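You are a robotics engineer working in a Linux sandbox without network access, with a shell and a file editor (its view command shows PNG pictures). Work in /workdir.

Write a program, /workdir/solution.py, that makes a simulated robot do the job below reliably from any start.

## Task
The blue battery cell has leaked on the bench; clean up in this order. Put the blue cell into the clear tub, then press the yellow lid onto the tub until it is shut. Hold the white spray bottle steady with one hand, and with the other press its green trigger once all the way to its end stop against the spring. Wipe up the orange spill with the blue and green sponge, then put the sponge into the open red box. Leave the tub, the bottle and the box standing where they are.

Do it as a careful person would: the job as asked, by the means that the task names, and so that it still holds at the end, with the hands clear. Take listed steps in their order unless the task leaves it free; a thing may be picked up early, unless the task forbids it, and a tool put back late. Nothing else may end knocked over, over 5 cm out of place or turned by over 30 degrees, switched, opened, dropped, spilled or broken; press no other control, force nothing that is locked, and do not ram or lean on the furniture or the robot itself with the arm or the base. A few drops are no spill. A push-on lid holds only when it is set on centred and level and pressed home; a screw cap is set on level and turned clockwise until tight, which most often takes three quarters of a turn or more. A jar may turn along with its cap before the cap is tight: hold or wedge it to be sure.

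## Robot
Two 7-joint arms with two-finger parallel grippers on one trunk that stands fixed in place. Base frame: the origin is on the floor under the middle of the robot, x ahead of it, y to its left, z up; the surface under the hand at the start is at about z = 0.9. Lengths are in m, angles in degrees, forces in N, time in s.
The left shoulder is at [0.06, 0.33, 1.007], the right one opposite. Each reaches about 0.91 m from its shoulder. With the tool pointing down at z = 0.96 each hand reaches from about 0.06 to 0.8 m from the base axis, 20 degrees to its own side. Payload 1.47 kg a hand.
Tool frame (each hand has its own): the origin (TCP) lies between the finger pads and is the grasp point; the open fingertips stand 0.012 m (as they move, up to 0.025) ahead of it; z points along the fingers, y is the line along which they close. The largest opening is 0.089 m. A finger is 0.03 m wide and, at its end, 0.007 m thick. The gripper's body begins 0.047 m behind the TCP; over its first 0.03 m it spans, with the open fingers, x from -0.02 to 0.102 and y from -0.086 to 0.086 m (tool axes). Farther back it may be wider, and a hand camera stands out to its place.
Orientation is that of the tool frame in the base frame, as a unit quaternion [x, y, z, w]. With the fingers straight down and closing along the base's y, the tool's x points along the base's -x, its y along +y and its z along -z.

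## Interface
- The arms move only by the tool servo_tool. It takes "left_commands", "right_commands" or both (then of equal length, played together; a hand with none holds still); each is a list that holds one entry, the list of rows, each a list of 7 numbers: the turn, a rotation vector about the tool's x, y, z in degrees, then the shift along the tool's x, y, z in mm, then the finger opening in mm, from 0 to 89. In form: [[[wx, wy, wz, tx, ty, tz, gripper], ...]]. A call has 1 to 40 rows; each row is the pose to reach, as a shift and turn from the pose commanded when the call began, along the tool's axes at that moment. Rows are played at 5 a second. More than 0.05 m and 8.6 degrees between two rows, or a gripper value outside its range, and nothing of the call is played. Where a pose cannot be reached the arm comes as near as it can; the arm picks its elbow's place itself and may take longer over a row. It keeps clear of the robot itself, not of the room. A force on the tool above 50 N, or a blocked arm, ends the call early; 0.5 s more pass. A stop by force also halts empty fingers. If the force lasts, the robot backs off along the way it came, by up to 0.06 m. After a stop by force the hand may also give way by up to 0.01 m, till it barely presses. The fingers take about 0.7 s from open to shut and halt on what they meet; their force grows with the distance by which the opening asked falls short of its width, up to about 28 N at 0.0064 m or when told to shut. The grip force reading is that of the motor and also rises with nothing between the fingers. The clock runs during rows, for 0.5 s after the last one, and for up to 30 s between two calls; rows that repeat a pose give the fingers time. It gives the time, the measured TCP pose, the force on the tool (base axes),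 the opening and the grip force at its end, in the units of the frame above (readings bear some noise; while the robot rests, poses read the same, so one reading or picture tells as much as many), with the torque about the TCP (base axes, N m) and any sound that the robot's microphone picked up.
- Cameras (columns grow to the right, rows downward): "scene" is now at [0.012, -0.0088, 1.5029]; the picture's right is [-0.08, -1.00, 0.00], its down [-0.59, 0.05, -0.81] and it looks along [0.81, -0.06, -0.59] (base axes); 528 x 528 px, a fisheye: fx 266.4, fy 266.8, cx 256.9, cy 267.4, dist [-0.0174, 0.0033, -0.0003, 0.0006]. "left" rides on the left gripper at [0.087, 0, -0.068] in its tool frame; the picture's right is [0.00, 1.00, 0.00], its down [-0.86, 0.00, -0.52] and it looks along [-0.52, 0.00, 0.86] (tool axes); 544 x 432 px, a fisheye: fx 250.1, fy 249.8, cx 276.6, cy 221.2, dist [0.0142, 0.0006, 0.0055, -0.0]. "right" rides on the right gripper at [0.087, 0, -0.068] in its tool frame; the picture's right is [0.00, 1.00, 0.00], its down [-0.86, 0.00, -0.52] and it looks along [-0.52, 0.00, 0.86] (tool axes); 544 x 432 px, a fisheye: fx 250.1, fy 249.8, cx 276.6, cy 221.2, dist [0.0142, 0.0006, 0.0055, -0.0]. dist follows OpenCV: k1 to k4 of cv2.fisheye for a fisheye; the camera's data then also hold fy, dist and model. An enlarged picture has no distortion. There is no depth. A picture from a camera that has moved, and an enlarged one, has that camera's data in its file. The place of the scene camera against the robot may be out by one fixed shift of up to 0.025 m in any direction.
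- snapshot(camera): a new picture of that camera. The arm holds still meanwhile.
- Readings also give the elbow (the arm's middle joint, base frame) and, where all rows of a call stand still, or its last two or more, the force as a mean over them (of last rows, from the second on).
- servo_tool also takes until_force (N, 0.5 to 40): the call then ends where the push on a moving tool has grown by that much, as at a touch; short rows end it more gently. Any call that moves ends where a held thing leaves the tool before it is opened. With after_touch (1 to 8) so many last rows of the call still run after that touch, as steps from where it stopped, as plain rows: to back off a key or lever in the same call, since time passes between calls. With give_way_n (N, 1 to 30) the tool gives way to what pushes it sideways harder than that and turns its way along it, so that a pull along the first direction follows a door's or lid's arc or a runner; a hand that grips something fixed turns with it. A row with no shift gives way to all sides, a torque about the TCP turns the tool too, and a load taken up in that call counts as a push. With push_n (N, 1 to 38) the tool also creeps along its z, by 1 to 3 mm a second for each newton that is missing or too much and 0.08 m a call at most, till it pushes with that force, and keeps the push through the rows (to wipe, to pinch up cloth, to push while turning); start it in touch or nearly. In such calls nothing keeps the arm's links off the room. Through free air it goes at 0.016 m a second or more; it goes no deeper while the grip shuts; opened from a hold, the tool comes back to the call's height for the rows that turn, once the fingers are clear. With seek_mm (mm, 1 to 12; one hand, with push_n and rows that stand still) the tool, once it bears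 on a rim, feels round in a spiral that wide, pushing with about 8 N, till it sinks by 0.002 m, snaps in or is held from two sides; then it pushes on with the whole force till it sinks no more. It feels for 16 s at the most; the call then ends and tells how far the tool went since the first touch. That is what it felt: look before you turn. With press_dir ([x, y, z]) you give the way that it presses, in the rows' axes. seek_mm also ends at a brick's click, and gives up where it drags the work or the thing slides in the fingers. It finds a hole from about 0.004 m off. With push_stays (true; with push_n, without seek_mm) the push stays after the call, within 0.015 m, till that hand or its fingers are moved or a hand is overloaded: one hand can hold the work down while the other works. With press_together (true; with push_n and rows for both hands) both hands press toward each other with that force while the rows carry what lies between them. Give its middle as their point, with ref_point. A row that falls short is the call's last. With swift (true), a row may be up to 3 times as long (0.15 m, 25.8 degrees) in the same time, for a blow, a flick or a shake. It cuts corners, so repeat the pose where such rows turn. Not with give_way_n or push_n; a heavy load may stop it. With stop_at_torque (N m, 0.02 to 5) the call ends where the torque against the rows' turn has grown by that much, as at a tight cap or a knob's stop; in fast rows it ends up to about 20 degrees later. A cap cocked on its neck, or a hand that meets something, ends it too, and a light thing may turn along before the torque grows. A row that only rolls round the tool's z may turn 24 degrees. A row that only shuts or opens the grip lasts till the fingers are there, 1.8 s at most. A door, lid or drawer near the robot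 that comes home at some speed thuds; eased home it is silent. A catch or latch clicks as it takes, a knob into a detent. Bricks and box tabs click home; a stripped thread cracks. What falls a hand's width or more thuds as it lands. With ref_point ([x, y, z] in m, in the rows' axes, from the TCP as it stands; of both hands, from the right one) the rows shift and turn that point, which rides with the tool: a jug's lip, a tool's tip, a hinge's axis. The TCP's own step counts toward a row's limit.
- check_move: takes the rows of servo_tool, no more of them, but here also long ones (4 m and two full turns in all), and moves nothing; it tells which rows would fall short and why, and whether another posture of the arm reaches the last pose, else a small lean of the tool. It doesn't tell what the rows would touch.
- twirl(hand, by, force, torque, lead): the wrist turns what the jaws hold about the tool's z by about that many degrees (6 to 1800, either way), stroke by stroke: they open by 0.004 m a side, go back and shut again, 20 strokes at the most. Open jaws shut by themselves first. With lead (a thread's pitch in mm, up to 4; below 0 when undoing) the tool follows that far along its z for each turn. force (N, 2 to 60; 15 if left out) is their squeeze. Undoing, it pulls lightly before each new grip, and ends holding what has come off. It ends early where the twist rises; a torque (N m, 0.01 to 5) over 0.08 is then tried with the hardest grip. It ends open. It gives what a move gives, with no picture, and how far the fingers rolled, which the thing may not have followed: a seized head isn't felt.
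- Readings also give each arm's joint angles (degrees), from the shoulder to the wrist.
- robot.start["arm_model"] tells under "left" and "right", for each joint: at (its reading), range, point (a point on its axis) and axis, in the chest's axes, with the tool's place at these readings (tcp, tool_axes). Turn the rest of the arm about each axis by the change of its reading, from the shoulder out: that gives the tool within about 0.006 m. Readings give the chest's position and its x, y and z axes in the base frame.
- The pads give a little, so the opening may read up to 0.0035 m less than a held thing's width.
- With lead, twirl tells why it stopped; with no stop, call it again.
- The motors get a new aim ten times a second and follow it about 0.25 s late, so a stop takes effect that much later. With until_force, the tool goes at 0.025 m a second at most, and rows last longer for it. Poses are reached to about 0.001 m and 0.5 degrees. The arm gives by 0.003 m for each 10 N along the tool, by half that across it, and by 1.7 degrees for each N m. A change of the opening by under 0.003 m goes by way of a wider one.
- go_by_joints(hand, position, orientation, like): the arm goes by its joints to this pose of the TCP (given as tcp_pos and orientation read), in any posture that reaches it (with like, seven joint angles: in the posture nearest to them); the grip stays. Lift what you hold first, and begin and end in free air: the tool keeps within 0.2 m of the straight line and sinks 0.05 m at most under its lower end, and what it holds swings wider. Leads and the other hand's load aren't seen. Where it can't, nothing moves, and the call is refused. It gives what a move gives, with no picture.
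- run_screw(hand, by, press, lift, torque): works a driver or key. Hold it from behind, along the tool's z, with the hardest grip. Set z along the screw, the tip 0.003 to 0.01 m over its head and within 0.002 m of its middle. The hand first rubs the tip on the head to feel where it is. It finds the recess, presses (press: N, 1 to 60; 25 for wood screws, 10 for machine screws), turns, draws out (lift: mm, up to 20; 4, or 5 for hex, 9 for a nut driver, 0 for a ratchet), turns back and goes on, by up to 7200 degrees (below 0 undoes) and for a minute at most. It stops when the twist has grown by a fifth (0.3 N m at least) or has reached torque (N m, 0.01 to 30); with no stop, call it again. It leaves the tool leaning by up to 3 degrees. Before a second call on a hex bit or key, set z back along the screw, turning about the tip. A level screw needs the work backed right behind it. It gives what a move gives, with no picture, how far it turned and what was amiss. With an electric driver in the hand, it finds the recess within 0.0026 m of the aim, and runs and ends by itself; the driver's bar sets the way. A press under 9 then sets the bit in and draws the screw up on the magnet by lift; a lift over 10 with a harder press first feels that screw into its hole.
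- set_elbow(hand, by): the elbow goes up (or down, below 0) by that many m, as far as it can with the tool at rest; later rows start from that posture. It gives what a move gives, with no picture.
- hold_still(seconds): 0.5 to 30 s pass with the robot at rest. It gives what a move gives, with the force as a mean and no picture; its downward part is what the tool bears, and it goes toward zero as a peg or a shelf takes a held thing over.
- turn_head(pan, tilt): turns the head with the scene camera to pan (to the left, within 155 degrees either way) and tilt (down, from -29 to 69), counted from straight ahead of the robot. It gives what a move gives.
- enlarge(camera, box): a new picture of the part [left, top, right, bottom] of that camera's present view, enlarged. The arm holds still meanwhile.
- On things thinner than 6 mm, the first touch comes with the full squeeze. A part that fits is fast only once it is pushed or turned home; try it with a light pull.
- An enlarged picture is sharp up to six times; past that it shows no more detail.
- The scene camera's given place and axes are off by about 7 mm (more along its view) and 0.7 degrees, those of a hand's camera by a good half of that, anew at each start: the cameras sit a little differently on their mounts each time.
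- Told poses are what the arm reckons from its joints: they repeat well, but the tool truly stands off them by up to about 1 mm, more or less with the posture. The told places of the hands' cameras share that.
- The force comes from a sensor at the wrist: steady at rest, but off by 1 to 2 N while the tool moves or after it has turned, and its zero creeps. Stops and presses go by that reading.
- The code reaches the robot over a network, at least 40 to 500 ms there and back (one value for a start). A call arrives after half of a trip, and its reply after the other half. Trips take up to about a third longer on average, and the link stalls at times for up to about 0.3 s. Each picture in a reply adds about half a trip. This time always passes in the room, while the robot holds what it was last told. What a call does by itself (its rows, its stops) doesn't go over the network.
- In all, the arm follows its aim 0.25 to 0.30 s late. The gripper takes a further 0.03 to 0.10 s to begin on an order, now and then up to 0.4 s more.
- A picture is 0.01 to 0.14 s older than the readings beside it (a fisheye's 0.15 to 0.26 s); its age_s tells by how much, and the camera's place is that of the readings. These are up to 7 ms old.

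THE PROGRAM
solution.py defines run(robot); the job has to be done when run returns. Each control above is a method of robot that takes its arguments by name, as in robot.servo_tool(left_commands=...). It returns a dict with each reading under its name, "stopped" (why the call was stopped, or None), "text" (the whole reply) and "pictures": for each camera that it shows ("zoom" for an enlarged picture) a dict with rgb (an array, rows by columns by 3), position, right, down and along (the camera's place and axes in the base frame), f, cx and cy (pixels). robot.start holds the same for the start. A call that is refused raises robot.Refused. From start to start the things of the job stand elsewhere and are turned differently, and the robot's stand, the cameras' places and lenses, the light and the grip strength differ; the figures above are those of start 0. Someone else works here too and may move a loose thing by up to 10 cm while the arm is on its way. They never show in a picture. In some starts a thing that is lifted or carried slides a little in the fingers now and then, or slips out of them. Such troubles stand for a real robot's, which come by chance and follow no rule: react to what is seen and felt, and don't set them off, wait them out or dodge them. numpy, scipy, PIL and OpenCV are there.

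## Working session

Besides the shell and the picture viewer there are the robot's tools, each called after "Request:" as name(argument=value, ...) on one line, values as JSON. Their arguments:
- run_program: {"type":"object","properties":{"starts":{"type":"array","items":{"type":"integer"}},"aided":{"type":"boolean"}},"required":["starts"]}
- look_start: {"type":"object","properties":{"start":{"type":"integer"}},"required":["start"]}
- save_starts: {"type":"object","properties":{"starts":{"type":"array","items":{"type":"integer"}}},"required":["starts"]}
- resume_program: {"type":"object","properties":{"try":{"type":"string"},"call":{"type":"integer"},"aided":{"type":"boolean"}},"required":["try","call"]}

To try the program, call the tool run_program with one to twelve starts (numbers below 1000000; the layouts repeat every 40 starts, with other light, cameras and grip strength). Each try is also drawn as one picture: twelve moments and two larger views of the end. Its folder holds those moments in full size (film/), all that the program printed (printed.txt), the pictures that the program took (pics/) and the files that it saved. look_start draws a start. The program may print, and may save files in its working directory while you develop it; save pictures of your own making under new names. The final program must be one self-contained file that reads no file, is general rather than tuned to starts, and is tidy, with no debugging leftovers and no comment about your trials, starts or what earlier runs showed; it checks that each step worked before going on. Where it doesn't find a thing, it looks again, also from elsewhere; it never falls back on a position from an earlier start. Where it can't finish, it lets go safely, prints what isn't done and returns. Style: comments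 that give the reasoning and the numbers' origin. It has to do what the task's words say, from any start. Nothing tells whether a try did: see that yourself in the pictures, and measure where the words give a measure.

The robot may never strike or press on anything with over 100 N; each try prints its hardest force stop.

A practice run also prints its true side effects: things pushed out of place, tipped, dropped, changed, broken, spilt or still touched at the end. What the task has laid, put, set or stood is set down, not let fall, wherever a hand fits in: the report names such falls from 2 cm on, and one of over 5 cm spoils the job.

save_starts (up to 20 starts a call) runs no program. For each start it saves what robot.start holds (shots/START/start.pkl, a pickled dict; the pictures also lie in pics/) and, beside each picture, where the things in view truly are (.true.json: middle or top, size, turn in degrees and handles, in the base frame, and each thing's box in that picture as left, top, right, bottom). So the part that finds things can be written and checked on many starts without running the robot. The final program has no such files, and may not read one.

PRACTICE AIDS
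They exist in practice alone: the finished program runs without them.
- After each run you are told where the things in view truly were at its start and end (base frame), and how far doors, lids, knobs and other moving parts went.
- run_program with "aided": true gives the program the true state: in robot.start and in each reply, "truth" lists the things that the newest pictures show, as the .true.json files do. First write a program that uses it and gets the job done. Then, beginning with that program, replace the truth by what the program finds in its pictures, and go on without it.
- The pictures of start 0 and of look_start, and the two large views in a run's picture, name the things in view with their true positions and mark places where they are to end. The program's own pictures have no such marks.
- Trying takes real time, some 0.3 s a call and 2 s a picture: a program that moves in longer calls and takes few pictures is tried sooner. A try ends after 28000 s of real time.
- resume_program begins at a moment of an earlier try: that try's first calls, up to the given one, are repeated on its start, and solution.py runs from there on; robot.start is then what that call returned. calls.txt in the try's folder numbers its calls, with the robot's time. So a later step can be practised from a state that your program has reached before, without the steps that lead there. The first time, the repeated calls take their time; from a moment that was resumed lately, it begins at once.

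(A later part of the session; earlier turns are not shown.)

```bash
cd /workdir && cat src/p72_lid.py src/p74_spray.py
```

```text
# ---------------------------------------------------------------- the lid

# The lid is wider than the fingers open. So it is slid till it juts out over the bench's edge,
# with its middle 15 mm inside, and is pinched there, the tips 12 mm deep.
INSET, PINCH = 0.015, LID_RADIUS - 0.012 + tip_ahead(LID_HEIGHT)
# It is set on 12 mm too far and sloping by 12 degrees, then drawn back by 7 mm more than that: its
# skirt has 3 mm of play on the tub, and the tub's place is known to 4 mm.
BEYOND, SLOPE, PULL = 0.012, 12, 0.007


def pinch_runs(lid, az, roll):
    """Level fingers, one under and one over the lid. The pinch; the lift, up and inward, so that the
    lid is over the bench should it slip; and the pose 4 cm before the pinch."""
    R = tool(az, 88, roll)
    p = lid + LID_HEIGHT / 2 * UP - PINCH * heading(az)
    return [(p, R), (p + 0.06 * UP + 0.02 * heading(az), R), (p - 0.04 * R[..., 2], R)]


def pinched(roll):
    """The lid in the axes of the tool that pinches it."""
    R = tool(0, 90, roll).T
    return Thing("lid", R @ np.array([PINCH, 0, -LID_HEIGHT / 2]), R)


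def cover_runs(tub, held):
    """The lid too far over the tub, its far side low, so that its skirt hangs outside the far rim
    while the lower finger still clears the near one. Then the fingers' way out, back and up."""
    az = np.arange(0, 360, 10)
    axes = turn(2, az) @ turn(1, SLOPE)
    p, R = holding(held, tub.p + (TUB_HEIGHT + 0.002) * UP + BEYOND * heading(az), axes)
    out = p - (BEYOND + PULL + 0.038) * axes[:, :, 0]
    return [(p, R), (out, R), (out + 0.03 * UP, R), (p + 0.04 * UP, R)], 0.0


def slide_runs(lid, goal):
    """The fingers, 70 mm apart, stand behind the lid like the sides of a V and so keep it centred."""
    way = unit(goal - lid)
    R = tool(azimuth(way), 0, np.array([0, 180]))
    behind = (0.014 + np.sqrt(LID_RADIUS ** 2 - 0.035 ** 2)) * way
    low = (0.0025 + tip_ahead(0.07)) * UP + 0 * R[:, 0]
    start, end = lid - behind + low - 0.014 * way, goal - behind + low
    return [(start, R), (end, R), (end - 0.012 * way + 0.07 * UP, R), (start + 0.07 * UP, R)], 0.0


def slide_lid(job, hand, goal):
    job.rig.fingers(hand, 0.07)
    (start, R), (end, _), (above, _), (over, _) = job.approach(hand, "lid", lambda lid: slide_runs(lid.p, goal), 0.07, ("bench", "lid"))
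    job.rig.move(hand, (over, R), start + 0.02 * UP)
    job.rig.move(hand, start, until_force=5)
    job.rig.move(hand, end, speed=0.06, rest=1)
    job.rig.move(hand, at_height(above, end[2]), above)
    job.note(Thing("lid", goal, np.eye(3)))


def pinches(job, spots, inward, cost):
    """The ways to pinch the lid at these spots from which it also gets onto the tub, the
    cheapest first: cost, hand, spot, azimuths and roll. At a slant of over 45 degrees
    the lower finger would meet the bench."""
    index, slant = grid(range(len(spots)), np.arange(-45, 46, 15))
    index, options = index.astype(int), []
    for hand in HANDS:
        for roll in (90, -90):
            held = pinched(roll)
            cover = job.alone(hand, cover_runs(job.things["tub"], held)[0], 0.015, load=held.filling(), skip=("tub", "lid"))
            runs = pinch_runs(spots[index], inward[index] + slant, roll)
            for total, i, _ in cover and job.alone(hand, runs, 0.03, cost[index] + np.abs(slant) / 100, 20, skip=("lid",)):
                options.append((total + cover[0][0], hand, spots[index[i]], inward[index[i]], roll))
    return sorted(options, key=lambda option: option[0])


def pinch_lid(job, hand, inward, roll):
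    job.park(OTHER[hand])
    job.rig.fingers(hand, 0.03)
    slant = np.arange(-45, 46, 5)
    runs = pinch_runs(job.things["lid"].p, inward + slant, roll)
    i = job.go(hand, job.plan.reach(hand, runs, 0.03, np.abs(slant) / 100, skip=("lid",), keep=8), "to pinch the lid")
    (p, R), (lifted, _), (before, _) = [(p[i], R[i]) for p, R in runs]
    job.rig.move(hand, (before, R))
    job.rig.move(hand, p, until_force=5)
    job.take(hand, "lid", 0.0)
    job.held[hand] = pinched(roll)
    job.check_hold(hand)
    job.rig.move(hand, p + 0.015 * UP, lifted, speed=0.08)
    job.check_hold(hand)


def fetch_lid(job):
    """Brings the lid to the edge and takes it. It is pushed where the fingers have room behind it and
    a straight way ahead, since that is exact; else it is dragged, leg by leg."""
    for _ in range(9):
        refine_edge(job.bench, job.inspect("lid"), job.things["lid"].p)
        job.plan.obstacles["bench"] = job.bench.solids()
        lid = job.things["lid"].p
        if abs(job.bench.inside(lid) - INSET) < 0.007:
            for _, hand, _, inward, roll in pinches(job, lid[None], azimuth(-job.bench.outward(lid))[None], np.zeros(1))[:1]:
                return pinch_lid(job, hand, inward, roll)
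        spots, inward = job.bench.edge_spots(INSET, lid)
        far = np.linalg.norm(spots - lid, axis=1)
        straight = elbow_room(job, "lid", np.linspace(lid, spots, 20)).min(0) > 0
        options = pinches(job, spots, inward, np.where((elbow_room(job, "lid", spots) > 0.01) & (far > 0.005), 4 * far + ~straight, np.inf))
        first(options, "place at the edge to pinch the lid")
        costs = {tuple(spot): cost for cost, _, spot, _, _ in options[::-1] if cost < options[0][0] + 2}
        slides = [(costs[tuple(spot)] + cheapest(job.alone(hand, slide_runs(lid, spot)[0], 0.07, skip=("bench", "lid"))), hand, tuple(spot))
                  for spot in spots[straight] if tuple(spot) in costs for hand in HANDS]
        cost, hand, spot = min(slides, default=(np.inf, None, None))
        if np.isfinite(cost):
            slide_lid(job, hand, np.array(spot))
        else:
            drag_toward(job, "lid", np.array(list(costs)), np.array(list(costs.values())) / 4)
    raise Trouble("the lid does not come to lie at the edge")


def cover_tub(job, hand):
    (p, R), (out, _), (above, _), (over, _) = job.approach(hand, "tub", lambda tub: cover_runs(tub, job.held[hand]), 0.015, ("tub",))
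    job.check_hold(hand)
    job.rig.snapped = False
    job.rig.move(hand, (over, R))
    if not job.lower(hand, p, force=1.5):
        raise Trouble("the lid met no rim")
    # Drawn back along its own slope, just clear of the rim, the skirt hooks the tub and centres it.
    rise = (job.rig.pose(hand)[0][2] + 0.001 - p[2]) * UP
    job.rig.move(hand, (p + rise, R))
    job.rig.move(hand, p + rise + (BEYOND + PULL) * unit(out - p), speed=0.012)
    job.let_go(hand, 0.014)
    job.rig.move(hand, out + rise, speed=0.1)
    job.rig.move(hand, above)
    job.note(Thing("lid", job.things["tub"].p + (SHUT_HEIGHT - LID_HEIGHT + 0.002) * UP, np.eye(3)))
    job.low_side = azimuth(p - out)


def press_runs(lid):
    p, R, lean = fingertips_on(at_height(lid.p, BENCH + SHUT_HEIGHT))
    return [(p, R), (p + 0.06 * UP, R)], lean / 30


def press_lid(job, hand):
    """The lid snaps home at about 13 N. A stretched arm gives by a millimetre for each newton."""
    job.rig.fingers(hand, 0.0)
    (p, R), (over, _) = job.approach(hand, "lid", press_runs, 0.0, ("lid", "tub"))
    job.rig.move(hand, (over, R))
    job.lower(hand, p + 0.004 * UP, beyond=0.01)
    job.rig.glide(hand, p - 0.025 * UP, speed=0.008, until_force=22)
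    job.rig.move(hand, over, speed=0.06)


def nudge_lid(job):
    """A lid that will not go home rides on the rim where the fingers left it, and hangs low on the
    far side. Pushed from there with the back of the shut fingers, which are 7 mm thick, it slides
    till its skirt meets the tub, and drops into place."""
    askew, lean, roll = grid((0, -20, 20, -40, 40), (0, -20, 20, -40, 40, -60, 60), (0, 180))
    out, R = heading(job.low_side + askew), tool(job.low_side + askew + 90, lean, roll)
    end = at_height(job.things["lid"].p, BENCH + TUB_HEIGHT - 0.012) - tip_ahead(0.0) * R[:, :, 2] + (LID_RADIUS + 0.001) * out
    poses = [(end, R), (end + 0.02 * out, R), (end + 0.02 * out + 0.05 * UP, R)]
    cost = np.abs(lean) / 60 + np.abs(askew) / 20
    hand = min(HANDS, key=lambda h: cheapest(job.alone(h, poses, 0.0, cost, skip=("lid", "tub"))))
    job.park(OTHER[hand])
    job.rig.fingers(hand, 0.0)
    i = job.go(hand, job.plan.reach(hand, poses, 0.0, cost, skip=("lid", "tub")), "to centre the lid")
    end, start, over = (p[i] for p, _ in poses)
    job.rig.move(hand, start, until_force=4)
    job.rig.move(hand, end, speed=0.012)
    job.rig.move(hand, start, over)


def lid_on_tub(job):
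    return job.things["lid"].p[2] > BENCH + 0.06


def shut_the_tub(job):
    if not job.holder("lid") and not lid_on_tub(job):
        job.inspect("tub")
        fetch_lid(job)
    if job.holder("lid"):
        cover_tub(job, job.holder("lid"))
    hand = job.nearer(job.things["tub"].p)
    for _ in range(3):
        job.inspect("lid", hand)
        if not lid_on_tub(job):
            raise Trouble("the lid is not on the tub")
        job.note(Thing("tub", at_height(job.things["lid"].p, BENCH), np.eye(3)))      # it hardly shows under the lid
        press_lid(job, hand)
        if job.rig.snapped:
            return
        nudge_lid(job)
    raise Trouble("the lid does not go home")

# ---------------------------------------------------------------- the spray

TRIGGER = np.array([0.046, 0.0, 0.209])     # near the trigger's free end, in the bottle's axes
STROKE = 0.017                              # how far that point travels to the end stop
AJAR = 0.05                                 # clears the collar, and leaves a finger room behind the trigger


def hold_runs(bottle, sideways=False):
    """Holds close to the trigger's height, so that its push cannot tip the bottle: by the flat
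    sides of the head, from any side that is square to them, or by the collar from behind. A hold
    on the collar from the side blocks the trigger, but does for carrying."""
    tilt, roll = grid(np.arange(-60, 91, 15), (0, 180))
    head = tool(0 * tilt, tilt, roll), np.tile([-0.012, 0, 0.249], (len(tilt), 1)), np.abs(tilt - 20) / 150
    az, tilt, roll, z = grid(np.arange(-105, 106, 7.5) if sideways else (-30, -15, 15, 30), (60, 68, 75, 82, 90), (0, 180), (0.208, 0.199))
    collar = tool(az, tilt, roll), z[:, None] * UP, 0.8 + np.minimum(np.abs(az), 45) / 60 + 30 * (0.208 - z)
    R, pads, cost = (np.concatenate(both) for both in zip(head, collar))
    p, R = bottle.p + (pads - 0.013 * R[:, :, 2]) @ bottle.R.T, bottle.R @ R
    return [(p, R), (p - 0.07 * R[:, :, 2], R)], cost


def trigger_runs(bottle):
    """Shut fingers, flat, push the trigger back: with their tip where they come from the front,
    with their corner or their side where they come from the side."""
    slant, tilt, roll = grid(np.arange(-120, 121, 10), (90, 75, 60, 105), (90, -90))
    R = bottle.R @ tool(180 + slant, tilt, roll)
    back = -bottle.R[:, 0]
    side = 0.015 * np.clip(np.abs(slant) / 40, 0, 1) * np.sign(R[:, :, 0] @ back)
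    depth = tip_ahead(0.0) - 0.012 * np.clip((np.abs(slant) - 50) / 30, 0, 1)
    p = bottle.p + bottle.R @ TRIGGER - side[:, None] * R[:, :, 0] - depth[:, None] * R[:, :, 2]
    cost = (np.abs(slant) / 100) ** 3 + np.abs(tilt - 90) / 60
    return [(p + (STROKE + 0.004) * back, R), (p, R), (p - 0.035 * back, R)], cost


def choose_hold(job, bottle):
    """The hand and the hold that leave the other hand the best way to the trigger, or None.
    A hold that has been tried in vain counts as worse."""
    options = []
    (holds, hold_cost), (pushes, push_cost) = hold_runs(bottle), trigger_runs(bottle)
    for hand in HANDS:
        if job.plan.reach(OTHER[hand], pushes, 0.0, push_cost, skip=("bottle",), other=None):
            for cost, i, postures in job.alone(hand, holds, AJAR, hold_cost, skip=("bottle",), keep=8):
                holder = np.concatenate(job.plan.body(hand, postures[0], 0.024))
                for more, _, _ in job.plan.reach(OTHER[hand], pushes, 0.0, push_cost, skip=("bottle",), other=holder):
                    options.append((cost + more + 1.5 * job.holds_tried.count((hand, i)), hand, i))
    return min(options, default=None)


def push_trigger(job, hand):
    """One stroke. The spring takes 5 N at first and 11 N at the end, so 15 N after a full travel
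    is the end stop. The holding hand works against what its own arm gives."""
    rig, holder, bottle = job.rig, OTHER[hand], job.things["bottle"]
    poses, cost = trigger_runs(bottle)
    back = -bottle.R[:, 0]
    rig.fingers(hand, 0.0)
    i = job.go(hand, job.plan.reach(hand, poses, 0.0, cost, skip=("bottle",)), "to the trigger")
    p, R = poses[1][0][i], poses[1][1][i]
    rig.move(hand, (p - 0.010 * back, R), speed=0.05, rest=3)
    zero, anchor, (steady, axes) = rig.force(hand), rig.pose(holder)[0], rig.aim[holder]
    depth, force, touch, against = -0.010, 0.0, None, 0.0
    while force < 15 and depth < 0.05:
        depth += 0.004 if force < 8.5 else 0.002
        against += 0.7 * (rig.pose(holder)[0] - anchor) @ back
        stopped = rig.rows({hand: [(p + depth * back, R, 0.0)] * 3, holder: [(steady - against * back, axes, 0.0)] * 3})
        force, apart = (zero - rig.force(hand)) @ back, (rig.pose(hand)[0] - rig.pose(holder)[0]) @ back
        touch = apart if touch is None and force > 2 else touch
        if stopped:
            break
    rig.rows({hand: [(p + d * back, R, 0.0) for d in np.linspace(depth, -0.035, 7)[1:]],
              holder: [(steady - s * against * back, axes, 0.0) for s in (0.6, 0.3, 0, 0, 0, 0)]})
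    if force < 13 or apart - touch < 0.011:
        raise Trouble(f"the trigger did not go to its stop: {force:.0f} N at the end")
    job.sprayed = True


def hold_bottle(job, hand, runs, skip=("bottle",)):
    """Shuts a hand on the bottle's head; gives the run, whose first pose is the hold."""
    job.rig.fingers(hand, AJAR)
    run = job.approach(hand, "bottle", runs, AJAR, skip)
    job.rig.move(hand, run[-1])
    job.rig.move(hand, run[0], until_force=4)
    if not 0.018 < job.rig.fingers(hand, 0.0) < 0.036:
        job.rig.fingers(hand, AJAR)
        job.rig.move(hand, run[-1], speed=0.08)
        raise Trouble("the fingers did not close on the bottle's head")
    return run


def carry_runs(job, bottle, goal):
    """It hangs only 15 mm high, so that it stays standing should it slip."""
    ((p, R), (over, _)), cost = hold_runs(bottle, True)
    shift, lift = goal - bottle.p, 0.015 * UP
    poses = [p, p + lift, p + shift + lift, p + shift, over + shift, over]
    return [(place, R) for place in poses], np.where(job.plan.hand_room(p, R, AJAR) > 0.002, cost, np.inf)


def carrier(job, goal):
    """What it costs to carry the bottle straight to a goal, and the hand that does it."""
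    bottle = job.things["bottle"]
    room = job.plan.room(bottle.filling() + np.linspace(0, 1, 12)[:, None, None] * np.append(goal - bottle.p, 0), ("bench", "bottle"))
    poses, cost = carry_runs(job, bottle, goal)
    cost = cost + (0 if room.min() > min(room[0], room[-1], 0.013) - 0.003 else np.inf)
    return min((cheapest(job.alone(hand, poses, AJAR, cost, skip=("bottle", "carried"))), hand) for hand in HANDS)


def carry_bottle(job, goal):
    hand = carrier(job, goal)[1]
    _, lifted, hanging, (down, _), away, _ = hold_bottle(job, hand, lambda bottle: carry_runs(job, bottle, goal), ("bottle", "carried"))
    try:
        job.rig.move(hand, lifted, hanging, speed=0.05)
        job.lower(hand, down, force=6)      # it weighs 8 N
    finally:
        job.rig.fingers(hand, AJAR)
        job.note(Thing("bottle", job.things["bottle"].p + at_height(job.rig.pose(hand)[0] - lifted[0], 0), job.things["bottle"].R))
    job.rig.move(hand, away, speed=0.08)


def within_reach(job):
    """The nearest free place, off the spill, where both hands get at the bottle, and to and from which it can be carried."""
    bottle = job.things["bottle"]
    places = sheet(bottle.p, 0.36, 0.03).reshape(-1, 3)
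    near, far = np.sort([np.linalg.norm(places - arm.shoulder, axis=1) for arm in job.rig.arms.values()], 0)
    there = bottle.filling() + np.column_stack([places - bottle.p, 0 * far])[:, None]
    room = job.plan.room(there, ("bench", "bottle"))
    dry = gap(there, np.column_stack([job.spill + 0.03 * UP, 0 * job.spill[:, 0]])) > 0.005
    for i in np.argsort(np.linalg.norm(places - bottle.p, axis=1) + 2 * np.maximum(0, far - 0.8) + 2 * np.maximum(0, 0.35 - near)):
        if far[i] < 0.93 and room[i] > 0.02 and dry[i] and job.bench.inside(places[i]) > 0.07 and np.isfinite(carrier(job, places[i])[0]):
            job.note(Thing("bottle", places[i], bottle.R))
            serves = choose_hold(job, job.things["bottle"]) and np.isfinite(carrier(job, bottle.p)[0])
            job.note(bottle)
            if serves:
                return places[i]
    raise Trouble("the two hands cannot both reach the bottle")


def look_at_bottle(job):
    """Its white head hides the green parts from above, so it is looked at from two sides."""
    job.inspect("bottle", slant=50, unlike=[job.inspect("bottle", slant=50)])
    return job.things["bottle"]


def spray(job):
    """A bottle that only one hand can reach is brought nearer for this, and put back afterwards."""
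    if not job.sprayed:      # only once, whatever goes wrong afterwards
        choice = choose_hold(job, look_at_bottle(job))
        if not choice:
            job.bottle_home = job.bottle_home or job.things["bottle"]
            carry_bottle(job, within_reach(job))
            choice = choose_hold(job, look_at_bottle(job))
        if not choice:
            raise Trouble("the two hands cannot both reach the bottle")
        _, hand, index = choice
        job.holds_tried.append((hand, index))

        def runs(bottle):
            poses, cost = hold_runs(bottle)
            return poses, np.where(np.arange(len(cost)) == index, cost, np.inf)

        _, over = hold_bottle(job, hand, runs)
        try:
            push_trigger(job, OTHER[hand])
            job.park(OTHER[hand])
        finally:
            job.rig.fingers(hand, AJAR)
            job.rig.glide(hand, over, speed=0.08)
    for _ in range(3):
        if not job.bottle_home or np.linalg.norm(look_at_bottle(job).p - job.bottle_home.p) < 0.015:
            return
        carry_bottle(job, job.bottle_home.p)
    raise Trouble("the bottle is not back in its place")
```

```bash
cd /workdir && cat src/p76_wipe.py src/p78_box.py src/p90_main.py; cat dev/fix.py dev/log.py dev/ub.sh dev/ed.py
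```

```text
# ---------------------------------------------------------------- the spill

SWATH = np.array([0.030, 0.018])    # half length and half width of the part of the sponge that bears


def stroke_runs(job, held, spill):
    """Straight strokes over the spill, with the sponge turned any way, each cut to the longest
    piece on which the hand stays clear. Gives the runs (end, start, over the start), and which
    spill points each one covers."""
    yaw, axis, lane = grid(np.arange(0, 360, 15), (0, 1), np.arange(-0.06, 0.061, 0.01))
    axis = axis.astype(int)
    along, across = heading(yaw + 90 * axis), heading(yaw + 90 * axis + 90)
    middle = at_height(spill.mean(0), BENCH + 0.016) + lane[:, None] * across
    u = np.einsum("npk,nk->np", spill - middle[:, None], along)
    near = np.abs(np.einsum("npk,nk->np", spill - middle[:, None], across)) < SWATH[1 - axis][:, None]
    steps = np.linspace(np.where(near, u, 0).min(1) - 0.025, np.where(near, u, 0).max(1) + 0.025, 9).T
    p, R = holding(held, middle[:, None] + steps[..., None] * along[:, None], (turn(2, yaw) @ face_down(held))[:, None])
    free = np.zeros(steps.shape, bool)
    useful = near.any(1)
    free[useful] = job.plan.hand_room(p[useful], R[useful], openings(held)[1], held.filling(), ("bench", "sponge")) > 0.006
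    length = np.zeros(steps.shape, int)
    for k in range(steps.shape[1]):
        length[:, k] = (length[:, k - 1] + 1) * free[:, k]
    rows, last = np.arange(len(yaw)), length.argmax(1)
    begin = np.minimum(last - length[rows, last] + 1, last)
    reach = SWATH[axis][:, None] - 0.005
    covered = near & (u > steps[rows, begin][:, None] - reach) & (u < steps[rows, last][:, None] + reach) & (last > begin)[:, None]
    return [(p[rows, last], R[:, 0]), (p[rows, begin], R[:, 0]), (p[rows, begin] + 0.04 * UP, R[:, 0])], covered


def best_stroke(job, hand, held, spill):
    poses, covered = stroke_runs(job, held, spill)
    cost = np.where(covered.any(1), 6 * (1 - covered.mean(1)), np.inf)
    found = job.alone(hand, poses, openings(held)[1], cost, 3, load=held.filling(), skip=("bench", "sponge"))
    return found, poses, covered


def spill_left(job, hand):
    """What two looks from different sides show of the spill, within 2 cm of where it lay. Where
    neither look reaches, it counts as still there."""
    middle, views, left = job.spill.mean(0), [], []
    for slant in (0, 20):
        views.append(job.face(hand, middle, "", slant, views))
        places, wet = find_spill(views[-1:], middle, 0.1, 0.004)
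        left += [p for p in places[wet] if np.linalg.norm(job.spill - p, axis=1).min() < 0.02]
    shown = sum(view.sample(job.spill[None], "free")[0][0] for view in views)
    return np.reshape(left + list(job.spill[shown < 0.5]), (-1, 3))


def wipe(job):
    if not job.holder("sponge"):
        job.inspect("box")
        boxing = {hand: min(cost for cost, _ in boxing_grips(job, hand)) for hand in HANDS}

        def errand(hand, held):      # the other hand is to put it into the box
            return min(boxing[OTHER[hand]], boxing[hand] + 3, 12) + cheapest(best_stroke(job, hand, held, job.spill[::4])[0])

        fetch_sponge(job, errand)
    hand, left = job.holder("sponge"), job.spill
    for _ in range(4):
        while len(left):
            found, poses, covered = best_stroke(job, hand, job.held[hand], left)
            if not found:
                break
            job.park(OTHER[hand])
            i = job.go(hand, found, "to the spill")
            (end, R), (start, _), (over, _) = [(p[i], R[i]) for p, R in poses]
            job.rig.move(hand, (over, R))
            job.check_hold(hand)
            if not job.lower(hand, start + 0.004 * UP, force=2.5, beyond=0.012):
                raise Trouble("the sponge did not touch the bench")
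            z = job.rig.pose(hand)[0][2]
            job.rig.move(hand, at_height(end, z), at_height(start, z), speed=0.08)
            job.rig.move(hand, over)
            left = left[~covered[i]]
        left = spill_left(job, hand)
        if len(left) < 3:      # two points of 4 mm are within the pictures' noise
            return
    raise Trouble("some of the spill is left")

# ---------------------------------------------------------------- the sponge into the box

# Across the sponge's width the fingers have no room to open in the box. So the other hand takes it
# over across its thickness: from an end or a corner (degrees round from a long side, and where the
# pads' middle lies on it).
THICKNESS_GRIPS = [(90, -0.039, 0.0), (55, -0.033, 0.020), (30, -0.027, 0.021)]
HALF_TURNS = [np.eye(3), turn(0, 180), turn(1, 180), turn(2, 180)]      # these leave its shape as it is


def boxing_grips(job, hand):
    """The grips across the thickness, in the sponge's axes, with what it costs this hand to box it so."""
    options = []
    for angle, x, y in THICKNESS_GRIPS:
        for roll in (90, -90):
            R = tool(angle - 90, 90, roll)
            grip = np.array([x, y, 0]) - 0.012 * R[:, 2], R
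            options.append((stow_cost(job, hand, in_hand("sponge", grip)), grip))
    return options


def choose_meeting(job, giver, offers):
    """The grip, of those offered with their costs, and the pose of the sponge in which both hands
    can hold it, low over the bench in front of the robot and with the fingers leaning toward each other."""
    taker, held, random = OTHER[giver], job.held[giver], np.random.default_rng(0)
    fist = placed(hand_spheres(job.rig.opening[giver]), -held.R.T @ held.p, held.R.T)
    options = []
    for cost, (p, R) in sorted(offers, key=lambda offer: offer[0]):
        for flip in HALF_TURNS:
            grip = flip @ p, flip @ R
            taken = in_hand("sponge", grip)
            wide = openings(taken)[0]
            room = min(gap(placed(hand_spheres(opening), *grip), fist) for opening in openings(taken)[:2])
            if room < 0.003 or cost >= min(options, default=(np.inf,))[0] - 1:
                continue
            places = random.uniform((0.3, -0.15, BENCH + 0.1), (0.5, 0.15, BENCH + 0.35), (3000, 3))
            axes = Rotation.random(3000, random).as_matrix()
            (p1, R1), (p2, R2) = holding(held, places, axes), holding(taken, places, axes)
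            across = np.array([0.3, -1 if giver == "left" else 1, -0.5])
            awkward = (2 - R1[:, :, 2] @ unit(across) - R2[:, :, 2] @ unit(across * (1, -1, 1)) + 3 * (places[:, 2] - BENCH - 0.1)
                       + np.maximum(0, 1 - room / 0.01) + np.where(job.bench.inside(places) > 0.03, cost, np.inf))
            for total, i, postures in job.plan.reach(giver, [(p1, R1), (p1 - 0.06 * R1[:, :, 2], R1)], OPEN, awkward, job.load(giver), other=None, keep=6):
                other = np.concatenate(job.plan.body(giver, postures[0], job.rig.opening[giver]))
                run = [(p2[i], R2[i]), (p2[i] - 0.06 * R2[i, :, 2], R2[i])]
                for more, _, _ in job.plan.reach(taker, run, wide, other=other, keep=1):
                    options.append((total + more, len(options), postures[0], grip))
    return first(sorted(options), "place where both hands can hold the sponge")[2:]


def hand_over(job, giver, offers):
    taker, held = OTHER[giver], job.held[giver]
    job.park(taker)
    posture, grip = choose_meeting(job, giver, offers)
    job.go(giver, [(0, 0, [posture])], "to the other hand")
    job.check_hold(giver)
    p, R = job.rig.pose(giver)
    job.note(Thing("sponge", p + R @ held.p, R @ held.R))
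    sponge, (wide, squeeze, _) = job.things["sponge"], openings(in_hand("sponge", grip))
    there, axes = sponge.p + sponge.R @ grip[0], sponge.R @ grip[1]
    try:
        job.rig.fingers(taker, wide)
        job.go(taker, job.plan.reach(taker, [(there, axes), (there - 0.06 * axes[:, 2], axes)], wide, skip=("sponge",)), "to the sponge")
        # Between the pads the sponge may have slid or turned.
        views = [job.view(taker)]
        seen = fit(sponge, views, [0, 2, 4], axes=R)
        if match(seen, views) > max(match(sponge, views) + 0.15, ENOUGH["sponge"]):
            job.note(seen)
            there, axes = seen.p + seen.R @ grip[0], seen.R @ grip[1]
        job.check_hold(giver)
        job.rig.move(taker, (there - 0.05 * axes[:, 2], axes), there, until_force=5)
        job.take(taker, "sponge", squeeze)
        if not job.holds(taker):
            job.held[taker] = None
            job.rig.fingers(taker, wide)
            job.rig.move(taker, there - 0.06 * axes[:, 2])
            raise Trouble("the other hand did not get hold of the sponge")
    finally:
        job.plan.obstacles.pop("sponge", None)
    job.rig.fingers(giver, OPEN)
    job.held[giver] = None
    job.rig.move(giver, p - 0.06 * R[:, 2], speed=0.08)
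    job.check_hold(taker)
    job.park(giver)


def sponge_in_box(job, view):
    """Whether a view from above has at least 12 square cm of the sponge's colours, half of its
    smallest face, in the box's opening, with no more than a tenth of that patch beyond the walls."""
    box = job.things["box"]
    places = sheet(box.middle(), 0.14, 0.002)
    patches, _ = ndimage.label(blur(sum(view.sample(places, "blue", "green")), 1) > 0.4)
    within = (np.abs((places - box.p) @ box.R)[..., :2] < (0.078, 0.053)).all(-1)
    sponge = np.isin(patches, patches[within]) & (patches > 0)
    return (sponge & within).sum() > max(300, 0.9 * sponge.sum())


def box_the_sponge(job):
    if not job.holder("sponge"):
        if sponge_in_box(job, job.inspect("box")):
            return
        fetch_sponge(job, lambda hand, held: float(hand == job.nearer(job.things["box"].p)))
    offers = {hand: boxing_grips(job, hand) for hand in HANDS}
    best = {hand: min(cost for cost, _ in offers[hand]) for hand in HANDS}
    for _ in range(2):
        hand = job.holder("sponge")
        taker, held = OTHER[hand], job.held[hand]
        if stow_cost(job, hand, held) + 6 * (not by_thickness(held)) <= min(best[taker] + 1, best[hand] + 3):
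            break
        # If only this hand gets to the box, the other takes the sponge in any way and hands it back.
        hand_over(job, hand, offers[taker] if best[taker] + 1 <= best[hand] + 3 else [(0.0, grip) for _, grip in offers[taker]])
    hand = job.holder("sponge")
    stow(job, hand)
    if not sponge_in_box(job, job.inspect("box", hand)):
        raise Trouble("the sponge is not in the box")

# ---------------------------------------------------------------- the whole job

STEPS = [("look over the bench", survey), ("put the cell into the tub", tub_the_cell), ("shut the tub", shut_the_tub),
         ("spray once", spray), ("wipe up the spill", wipe), ("put the sponge into the box", box_the_sponge)]


def take_stock(job):
    """After a mishap: notes what has slipped from the hands, and takes them clear."""
    job.rig.call("hold_still", seconds=1.0)
    for hand in HANDS:
        held, (p, R) = job.held[hand], job.rig.pose(hand)
        if held and not job.holds(hand):
            job.rig.fingers(hand, job.rig.width(hand) + 0.01)
            job.held[hand] = None
            z, axes, _ = resting(held.name)[0]
            job.things[held.name] = Thing(held.name, at_height(p + R @ held.p, BENCH + z), axes)
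            job.lost.add(held.name)
        job.back_off(hand)


def look_again(job):
    """Looks all round for what is lost, and else closely where it was last. What has fallen may
    have rolled anywhere; the things that stand cannot be far. With nothing lost, it may be a
    mistake in the map that bars the way, so that is made anew."""
    for hand in HANDS:
        job.park(hand)
    own = look_round(job)
    if not job.lost:
        map_fixtures(job, own)
    for name in sorted(job.lost):
        last = job.things[name].p
        if not job.find(name, [view for views in own.values() for view in views[::3]], last, 1.0 if name in ("cell", "lid", "sponge") else 0.3,
                        lambda places: 1 / (1 + ((places - last) ** 2).sum(-1) / 0.6 ** 2)):
            job.inspect(name)


def persist(job, what, step):
    """Tries a step up to ten times; every step takes up the work from where things stand."""
    for attempt in range(10):
        try:
            if attempt:
                take_stock(job)
            if step not in (survey, stand_clear) and (job.lost or attempt % 3 == 2):
                look_again(job)
            return step(job) or True
        except Trouble as trouble:
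            print(f"While trying to {what}: {trouble}")
    return False


def stand_clear(job):
    """Sets down whatever is still in a hand, and parks both."""
    take_stock(job)
    for hand in HANDS:
        if job.held[hand]:
            set_down(job, hand)
    for hand in HANDS:
        job.park(hand)


def run(robot):
    job = Job(robot)
    todo = list(STEPS)
    while todo and persist(job, *todo[0]):
        todo.pop(0)
    persist(job, "take the hands clear", stand_clear)
    print("Not done: " + "; ".join(what for what, _ in todo) if todo else "All done.")
def dev_frame(lid):
    """bench frame from the lid's truth: start-1 frame -> base"""
    R=turn(2,lid['yaw']+90); return at_height(lid['centre'],0)-R@np.array([0.42,0.3,0]),R
def dev_world(job,lid):
    o,R=dev_frame(lid)
    job.bench=Bench(o+R@np.array([0.7,0.15,0]),lid['yaw']+90,(0.4,0.7))
    O=job.plan.obstacles
    O['bench']=job.bench.solids()
    O['clutter']=[b.moved(o,R) for b in (block((0.655,0.815),(-0.335,-0.105),(0.9,0.97)),block((0.76,0.815),(-0.33,-0.2),(0.9,1.03)),block((0.71,0.81),(-0.175,-0.125),(0.9,1.13)),
        block((0.76,0.92),(0.26,0.46),(0.9,0.98)),block((0.83,1.05),(0.55,0.8),(0.9,1.04)),block((1.03,1.1),(-0.55,0.02),(0.9,1.04)),block((0.57,0.79),(-0.53,-0.35),(0.9,0.925)),
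        block((0.3,1.2),(-1.2,-0.6),(0,1.02)),block((0.75,1.3),(-1.2,-0.6),(0,2)),block((0.2,1.2),(0.9,1.5),(0,1.1)))]
def true_thing(name,t):
    if name=='sponge':
        C=np.array(t['corners']); e=C[1]-C[0]
        if np.linalg.norm(e[:2])<0.075: e=C[2]-C[1]
        return Thing(name,t['centre'],turn(2,azimuth(e)))
    foot=at_height(t['centre'],t['foot_top_z'][0] if name=='lid' else 0.9)
    if name=='cell': return Thing(name,t['centre'],np.eye(3) if t['tilt']<45 else turn(2,t['yaw'])@turn(1,90))
    if name=='bottle': return Thing(name,foot+0.0045*heading(t['yaw']),turn(2,t['yaw']+180))
    return Thing(name,foot,turn(2,t['yaw']) if name=='box' else np.eye(3))
NAMES={'cell':'battery cell','tub':'sample tub','lid':'tub lid','sponge':'cleaning sponge','box':'reject box','bottle':'spray bottle'}
import pickle,time,traceback,sys
np.set_printoptions(precision=4,suppress=True,linewidth=200)
LOG=open('log.txt','w'); SHOTS=[]; TRUTH={}; STATE={'n':0,'step':'start'}
def log(*a): print(*a,file=LOG,flush=True)
def upd(r):
    T=r.get('truth') or []
    for t in T:
        if t['name']=='tub lid' and 'tray' not in STATE: o,R=dev_frame(t); STATE['tray']=(o+R@[0.835,0.36,0])[:2]
    for t in T:
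        if t['name']=='battery cell' and 0.9045<t['foot_top_z'][0]<0.912 and np.linalg.norm(np.array(t['centre'][:2])-STATE.get('tray',np.array(t['centre'][:2])))<0.13: continue
        o=TRUTH.get(t['name'])
        if o and (np.linalg.norm(np.array(o['centre'])-t['centre'])>0.0015 or o.get('now')!=t.get('now')): log('      moved',t['name'],o['centre'],'->',t['centre'],'tilt',t.get('tilt'),'yaw',t.get('yaw'),t.get('now',''))
        TRUTH[t['name']]=t
_call=Rig.call
def call(s,name,**a):
    try: r=_call(s,name,**a)
    except Refusal as e: log('   REFUSED',str(e)[:250]); raise
    STATE['n']+=1
    h=a.get('hand') or ('left' if 'left_commands' in a else 'right' if 'right_commands' in a else None)
    if h and h+'_tcp_pos' in r:
        extra=[l for l in r['text'].split('\n') if not l.startswith(('t:','left_','right_','chest','head','left joints','right joints','stopped in'))]
        dq=np.abs(np.array(r[h+'_joint angles'])-a['like']).max().round() if 'like' in a else ''
        log(STATE['n'],name[:5],h[0],r['t'],r[h+'_tcp_pos'],'F',r[h+'_force'],'w',r[h+'_grip_width'],r[h+'_finger_force'],dq,(r['stopped'] or '')[:120],*extra)
    elif name!='hold_still': log(STATE['n'],name,a,len(SHOTS))
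    upd(r); return r
Rig.call=call
_view=Job.view
def view(job,cam):
    v=_view(job,cam); v.index=len(SHOTS)
    SHOTS.append(dict(n=STATE['n'],cam=cam,step=STATE['step'],by=[f.name for f in traceback.extract_stack()[-6:-1]],truth=dict(TRUTH),mount=job.mount[cam],
        things={k:(t.p,t.R) for k,t in job.things.items()},
        state={k:v for k,v in job.rig.state.items() if k not in('pictures','truth','text')},held={h:(v.name,v.p,v.R) for h,v in job.held.items() if v}))
    pickle.dump(SHOTS,open('shots.pkl','wb')); return v
Job.view=view
_note=Job.note
def note(job,t):
    T=TRUTH.get(NAMES[t.name]); e=''
    if T: T=true_thing(t.name,T); e=f"err {np.round(1000*(t.p-T.p))} {wrap(azimuth(t.R[:,0])-azimuth(T.R[:,0]),180 if t.name=='sponge' else 360):.0f}"
    log('   note',t.name,t.p,f'{azimuth(t.R[:,0]):.0f} up {t.R[2].round(1)}',e); _note(job,t)
Job.note=note
_persist=persist
def persist(job,what,step):
    STATE['step']=step.__name__; STATE['job']=job; log('==',step.__name__,f'cpu {time.process_time():.0f}')
    if step.__name__=='survey': upd(job.rig.robot.start)
    return _persist(job,what,step)
_print=print
def print(*a,**k):
    if 'file' not in k and 'While' in str(a[0]): log(' < '.join(f'{f.name}:{f.lineno}' for f in traceback.extract_tb(sys.exc_info()[2])[::-1]),'\nTROUBLE',*a)
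    _print(*a,**k)
_find=Job.find
def find(job,name,views,middle,radius,*a):
    ok=_find(job,name,views,middle,radius,*a); log('   find',name,[getattr(v,'index',None) for v in views],radius,ok,f'q {match(job.things[name],job.unmixed(name,views)):.2f}' if name!='tub' and name in job.things else f"q {STATE.get('qt',0):.2f}"); return ok
Job.find=find
_spot=Job.spot
def spot(job,name,view):
    ok=_spot(job,name,view)
    if name!='tub': log('   spot',name,view.index,ok,f'q {match(job.things[name],job.unmixed(name,[view])):.2f}')
    return ok
Job.spot=spot
_ft=find_tub
def find_tub(*a):
    r=_ft(*a); STATE['qt']=r[1]; return r
cd /workdir; cat src/p*.py dev/fix.py dev/log.py $1 > solution.py; python3 -c "import ast;ast.parse(open('/workdir/solution.py').read())"
def sub(f,a,b):
    f=f if '/' in f else __import__('glob').glob(f'/workdir/src/{f}*')[0]
    s=open(f).read(); assert s.count(a)==1,(f,s.count(a),a); open(f,'w').write(s.replace(a,b))
def between(f,a,z,b):
    """replace from marker a up to (not including) marker z"""
    f=f if '/' in f else __import__('glob').glob(f'/workdir/src/{f}*')[0]
    s=open(f).read(); i=s.index(a); j=s.index(z,i+1) if z else len(s); open(f,'w').write(s[:i]+b+s[j:])
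```

```bash
cd /workdir && sed -n '/^def stow(/,/^def cell_in_tub/p' /tmp/src018/p70_carry.py; cat dev/sv.py dev/v.py dev/d.py; cat dev/mock.py; ls runs | tr '\n' ' '; cp -r src /tmp/src020
```

```text
def stow(job, hand):
    """Sets the cell into the tub or the sponge into the box."""
    held = job.held[hand]
    release = openings(held)[2]
    (p, R), (over, _) = job.approach(hand, HOME[held.name], stow_runs(job, hand, held), release, ("bench",))
    job.check_hold(hand)
    job.rig.move(hand, (over, R))
    job.lower(hand, p, beyond=0.008)
    if (job.rig.pose(hand)[0] + R @ held.p)[2] > BENCH + 0.065:      # it would sink by more than 45 mm
        job.rig.move(hand, over, speed=0.08)
        raise Trouble(f"the {held.name} does not go down into the {HOME[held.name]}")
    job.let_go(hand, release)
    job.rig.move(hand, over, speed=0.08)


def cell_in_tub(job):
# replay of the survey on logged pictures: python3 sv.py run...
from v import *
import traceback,v as VV
def err(t,T): return f"{np.round(1000*(t.p-T.p)[:2]).astype(int)}"+(f"{wrap(azimuth(t.R[:,0])-azimuth(T.R[:,0]),180 if t.name=='sponge' else 360):+.0f}" if t.name in('box','bottle','sponge') else '')
class Bot:
    def __init__(s,st): s.start=st
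Rig.fingers=lambda *a:0
Q={}
_s=search
def search(name,views,prior):
    r=_s(name,views,prior); Q[name]=r[1]; return r
_t=find_tub
def find_tub(*a):
    r=_t(*a); Q['tub']=r[1]; return r
VV.search=search; VV.find_tub=find_tub
def replay(r,first=0):
    S=shots(r)[first:first+12]; V=[mk(s) for s in S]
    VV.look_round=lambda job:{h:[v for v,s in zip(V,S) if s['cam']==h] for h in HANDS}
    job=Job(Bot(start(int(r.split('start')[1])%40))); note=''
    try: survey(job)
    except Trouble as e: note=str(e)
    return job,S,V,note
if __name__=='__main__':
  for r in sys.argv[1:]:
    t0=time.time(); job,S,V,note=replay(r); T=S[-1]['truth']
    print(r,*[f"{k} {err(t,true_thing(k,T[NAMES[k]])) if NAMES[k] in T else ''} q{Q[k]:.2f} |" for k,t in job.things.items()],note,{k:round(float(q),2) for k,q in Q.items() if k not in job.things} or '',f'{time.time()-t0:.0f}s',flush=True)
from d import *
for f in sorted(glob.glob('/workdir/src/p*.py')):
    if 'p9' not in f: exec(compile(open(f).read(),f,'exec'))
exec(open('/workdir/dev/fix.py').read())
from mont import mont
_st=start(1); ARMS={h:Arm(_st['arm_model'][h],np.array(_st['chest position'])) for h in HANDS}
def tpose(s,h): return np.array(s['state'][h+'_tcp_pos']),Rotation.from_quat(s['state'][h+'_orientation']).as_matrix()
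def mk(s,mount=np.zeros(3),load=True):
    sp=[]
    for h in HANDS:
        p,R=tpose(s,h); sp.append(placed(sight_spheres(s['state'][h+'_grip_width']),p,R))
        if h in s['held'] and load: n,a,B=s['held'][h]; sp.append(placed(placed(FILLING[n]+(0,0,0,0.008),a,B),p,R))
        sp+=[placed(x,*f) for x,f in zip(LINK_SPHERES,ARMS[h].frames(s['state'][h+'_joint angles']))][:2 if h==s['cam'] else 3]
    pic=loadpic(s['file']); v=View(pic,tpose(s,s['cam']),mount).without(*sp); v.rgb=pic['rgb']; return v
def overlay(v):
    im=np.dstack([np.clip(v.layers['grey']*130,0,255)]*3)
    for c,col in dict(red=(0,0,255),orange=(0,140,255),yellow=(0,255,255),green=(0,255,0),blue=(255,80,0)).items():
        m=v.layers[c][...,None]; im=im*(1-m)+m*np.array(col)
    f=v.layers['free'][...,None]; return (im*(0.6+0.4*f)+(1-f)*np.array([70,0,70])).clip(0,255).astype(np.uint8)
# dataset of logged pictures with truth
from h import *
def shots(run):
    S=pickle.load(open(f'/workdir/runs/{run}/shots.pkl','rb')); F=sorted(f for f in glob.glob(f'/workdir/runs/{run}/pics/*.png') if not os.path.basename(f).startswith('000'))
    for s,f in zip(S,F): s['file']=f; assert s['cam'] in f,(f,s['cam'])
    return S
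RUNS=[os.path.basename(d) for d in sorted(glob.glob('/workdir/runs/01[02]_start*'))]
if __name__=='__main__':
    for i,s in enumerate(shots(sys.argv[1])): print(i,os.path.basename(s['file']),s['step'],s['by'][-3:],{h:v[0] for h,v in s['held'].items()})
# kinematic dry run of the planning on saved layouts: python3 mock.py [starts]   (env STEPS=...)
from h import *
import traceback
SRC=sorted(glob.glob('/workdir/src/p*.py'))
for f in SRC:
    if 'p9' not in f: exec(compile(open(f).read(),f,'exec'))
exec(open('/workdir/dev/fix.py').read())
SP=pickle.load(open('/workdir/dev/spills.pkl','rb'))
LIDS={0:(0.88,-0.2,90),21:(0.83,-0.25,90),8:(0.52,0.3,-90),31:(0.52,0.3,-90)}
class V0: pass
def _view(job,hand):
    v=V0(); p,R=job.rig.pose(hand); v.p=p+R@CAMERA; return v
Job.view=_view
Job.spot=lambda job,name,view:True
def fit(t,*a,**k): return t
def match(*a): return 1
def refine_edge(*a): pass
def spill_left(job,hand): job.face(hand,job.spill.mean(0)); return job.spill[:0]
def sponge_in_box(job,view): return np.linalg.norm((job.things['sponge'].p-job.things['box'].p)[:2])<0.06
class Done(Exception): pass
_pt=push_trigger
def push_trigger(j,h):
    try: _pt(j,h)
    except Done: j.rig.move(h,j.rig.pose(h)[0]+0.025*j.things['bottle'].R[:,0]); j.sprayed=True
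class Bot:
    class Refused(Exception): pass
    def __init__(s,st): s.start=dict(st); s.st={k:v for k,v in st.items() if k not in('pictures','arm_model')}; s.st.update(stopped=None,text='snap'); s.legs=0; s.nul=0; s.deg=0; s.nrows=0
    def set(s,h,q):
        p,R=s.job.rig.arms[h].pose(q); s.st=dict(s.st); s.st[h+'_joint angles']=q; s.st[h+'_tcp_pos']=p; s.st[h+'_orientation']=Rotation.from_matrix(R).as_quat()
    def hold_still(s,seconds): return s.st
    def go_by_joints(s,hand,position,orientation,like):
        s.nul+=1; s.deg+=np.abs(np.array(like)-s.st[hand+'_joint angles']).max(); s.set(hand,np.array(like)); s.st['stopped']=None; return s.st
    def servo_tool(s,until_force=None,**k):
        if len([c for c in k if 'commands' in c])==2: raise Done()
        h='left' if 'left_commands' in k else 'right'; arm=s.job.rig.arms[h]; q=np.array(s.st[h+'_joint angles']); p0,R0=s.job.rig.aim[h]
        for r in k[h+'_commands'][0]:
            s.nrows+=1; s.legs+=1
            q,miss=arm.follow(q,p0+R0@np.array(r[3:6])/1000,R0@Rotation.from_rotvec(r[:3],degrees=True).as_matrix())
            if miss>0.002 or arm.slack(q)<0: s.warn.add(f'short:{s.step}')
        s.set(h,q); g=r[6]/1000; held=s.job.held[h]
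        s.st[h+'_grip_width']=max(g,{'shut_the_tub':0.009,'tub_the_cell':0.018,'spray':0.024}.get(s.step,0.0))
        s.st[h+'_finger_force']=4
        s.st['stopped']='touch' if until_force in(1.5,2,2.5,22) else None
        return s.st
def setup(n):
    T=truth(n); bot=Bot(start(n)); job=Job(bot); bot.job=job; bot.warn=set(); bot.step='survey'
    if n in LIDS: T['tub lid']={'centre':[*LIDS[n][:2],0.905],'yaw':LIDS[n][2],'foot_top_z':[0.9,0.909]}
    dev_world(job,T['tub lid'])
    for k,v in NAMES.items(): job.note(true_thing(k,T[v]))
    job.spill=SP[n][::2]
    for h in HANDS: bot.set(h,job.parking(h)[0][2][0]); job.rig.state=bot.st; job.rig.aim[h]=job.rig.pose(h)
    return bot,job
_ho=hand_over
def hand_over(job,giver,offers):
    _ho(job,giver,offers); h=job.held[OTHER[giver]]; p,R=job.rig.pose(OTHER[giver]); job.rig.robot.info.append(f'{giver[0]}>a{np.degrees(np.arcsin(abs(h.R[2,0])-1e-9)):.0f} z{p[2]:.2f}')
def _tr(name,fmt):
    f=globals()[name]
    def g(job,*a): job.rig.robot.info.append(fmt(job,*a)); return f(job,*a)
    globals()[name]=g
_tr('drag',lambda j,h,n,g:f'drag{h[0]}{g[:2].round(2)}'); _tr('slide_lid',lambda j,h,g:f'V{h[0]}{g[:2].round(2)}'); _tr('carry_bottle',lambda j,g:f'carry{g[:2].round(2)}'); _tr('pinch_lid',lambda j,h,*a:f'p{h[0]}')
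_way=Planner.way
def way(s,*a):
    w=_way(s,*a)
    if w is None: s.rig.robot.info.append('noway')
    return w
Planner.way=way
_sw=Job.swing
def swing(s,*a):
    ok=_sw(s,*a)
    if not ok: s.rig.robot.info.append('stray')
    return ok
Job.swing=swing
if __name__=='__main__':
  steps=os.environ.get('STEPS','tub_the_cell,shut_the_tub,spray,wipe,box_the_sponge').split(',')
  for n in [int(a) for a in sys.argv[1:]] or STARTS:
    t=time.time(); bot,job=setup(n); out=bot.info=[]
    for st in steps:
        bot.step=st; l=bot.legs
        try: globals()[st](job); out.append(f'{bot.legs-l}')
        except Trouble as e:
            out.append(f'[{st}: {e}]')
            for h in HANDS:
                if job.held[h]: job.held[h]=None
            for h in HANDS: bot.set(h,job.rest[h][0][2][0]); job.rig.state=bot.st; job.rig.aim[h]=job.rig.pose(h)
    if 'box_the_sponge' in steps:
        b,g=job.things['box'],job.things['sponge']; rest,bey=settling(((g.p-b.p)@b.R)[None],(b.R.T@g.R)[None]); out.append('sink %.0f rest %.0f beyond %.0f'%(1000*(g.p[2]-.9-rest[0]),1000*rest[0],1000*bey[0]))
    print(n,*out,'null',bot.nul,'rows',bot.nrows,bot.warn or '',f'{time.time()-t:.0f}s',flush=True)
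003_start1 004_start1 005_start3 006_start1 007_start1 008_start1 008_start20 009_start34 009_start9 010_start1 010_start10 010_start17 010_start2 010_start20 010_start25 010_start3 010_start34 010_start5 010_start6 010_start7 010_start9 011_start1 011_start2 011_start3 011_start5 011_start9 012_start1 012_start11 012_start12 012_start14 012_start16 012_start19 012_start2 012_start22 012_start3 012_start30 012_start36 012_start4 013_start0 013_start1 013_start10 013_start21 013_start28 013_start31 013_start35 013_start36 013_start5 013_start6 013_start7 013_start8 014_start1 014_start10 014_start2 014_start3 014_start4 014_start5 014_start7 014_start9 015_start1 015_start10 015_start17 015_start25 015_start3 015_start36 015_start4 015_start5 016_start1 016_start11 016_start12 016_start14 016_start2 016_start3 016_start5 016_start9 017_start1 017_start9 018_start0 018_start10 018_start20 018_start21 018_start28 018_start29 018_start31 018_start35 018_start37 018_start6 018_start7 018_start8 019_start0 019_start11 019_start12 019_start14 019_start15 019_start16 019_start18 019_start19 019_start21 019_start22 019_start29 019_start31 020_start12 021_start12 022_start12 023_start12 024_start12 025_start0 026_start1 
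```

```bash
cd /workdir && grep -h -i 'block' runs/*/log.txt | cut -c1-260 | sort | uniq -c | sort -rn | head -12; grep -h TROUBLE runs/01[4-9]*/log.txt | sed 's/[0-9.]\+/N/g' | cut -c1-140 | sort | uniq -c | sort -rn | head -50
```

```text
      9 TROUBLE While trying to wipe up the spill: stopped in row 2 (left hand): the arm was blocked (forearm on something outside); the commanded pose is now the measured one
      1 <run_path>.Trouble: stopped in row 6 (left hand): the arm was blocked (upper arm on something outside); the commanded pose is now the measured one
      1 <run_path>.Trouble: stopped in row 37 (left hand): the arm was blocked; the commanded pose is now the measured one
      1 <run_path>.Trouble: stopped in row 35 (left hand): the arm was blocked; the commanded pose is now the measured one
      1 <run_path>.Trouble: stopped in row 13 (left hand): the arm was blocked (hand on something outside); the commanded pose is now the measured one
      1 <run_path>.Trouble: stopped (left hand): the arm was blocked (upper arm on something outside); the commanded pose is now the measured one
      1 <run_path>.Trouble: stopped (left hand): the arm was blocked (forearm on something outside); the commanded pose is now the measured one
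      1 684 servo l 1238.9 [0.7852, 0.287, 1.122] F [3.8, 2.9, 0.8] w 0.0 22.4  stopped in row 37 (left hand): the arm was blocked; the commanded pose is now the measured one the left upper arm leant on something, up to 28 N hardest press of base, trunk or arm so far:
      1 667 servo l 1319.0 [0.7051, 0.2127, 0.9593] F [-0.1, 0.0, 0.0] w 0.0862 0.0  stopped in row 2 (left hand): the arm was blocked (forearm on something outside); the commanded pose is now the measured the left forearm leant on something, up to 56 N hardest press 
      1 597 servo l 1068.9 [0.7679, 0.3116, 1.2] F [3.9, 2.7, 1.3] w 0.0 22.0  stopped in row 35 (left hand): the arm was blocked; the commanded pose is now the measured one the left upper arm leant on something, up to 38 N hardest press of base, trunk or arm so far: 
      1 580 servo l 1167.6 [0.7052, 0.2102, 0.9578] F [0.0, 0.1, -0.1] w 0.0862 0.0  stopped in row 2 (left hand): the arm was blocked (forearm on something outside); the commanded pose is now the measured the left forearm leant on something, up to 59 N hardest press 
      1 563 servo l 1119.7 [0.7052, 0.2123, 0.9609] F [0.3, -0.2, -0.4] w 0.0862 0.1  stopped in row 2 (left hand): the arm was blocked (forearm on something outside); the commanded pose is now the measured the left forearm leant on something, up to 57 N hardest press
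     24 TROUBLE While trying to put the cell into the tub: the tub is not where it was
     17 TROUBLE While trying to put the cell into the tub: there is no way to take the cell
     10 TROUBLE While trying to take the hands clear: the left hand finds no way to a free spot
     10 TROUBLE While trying to shut the tub: the lid met no rim
      9 TROUBLE While trying to wipe up the spill: stopped in row N (left hand): the arm was blocked (forearm on something outside); the commanded p
      5 TROUBLE While trying to shut the tub: there is no way to drag the lid
      4 TROUBLE While trying to put the cell into the tub: the cell is not where it was
      3 TROUBLE While trying to shut the tub: the fingertips did not meet the lid
      2 TROUBLE While trying to wipe up the spill: the fingertips did not meet the sponge
      2 TROUBLE While trying to put the cell into the tub: stopped in row N (left hand): the force on the tool changed by as much as was asked; the 
      2 TROUBLE While trying to look over the bench: not found: bottle
      1 TROUBLE While trying to wipe up the spill: the sponge is not in the fingers
      1 TROUBLE While trying to spray once: stopped in row N (right hand): the force on the tool changed by as much as was asked; the commanded pose
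      1 TROUBLE While trying to shut the tub: the lid is not on the tub
      1 TROUBLE While trying to shut the tub: the lid is not in the fingers
      1 TROUBLE While trying to put the sponge into the box: there is no way to drag the sponge
      1 TROUBLE While trying to put the sponge into the box: the sponge is not in the box
      1 TROUBLE While trying to put the cell into the tub: the left hand finds no way to the cell
```

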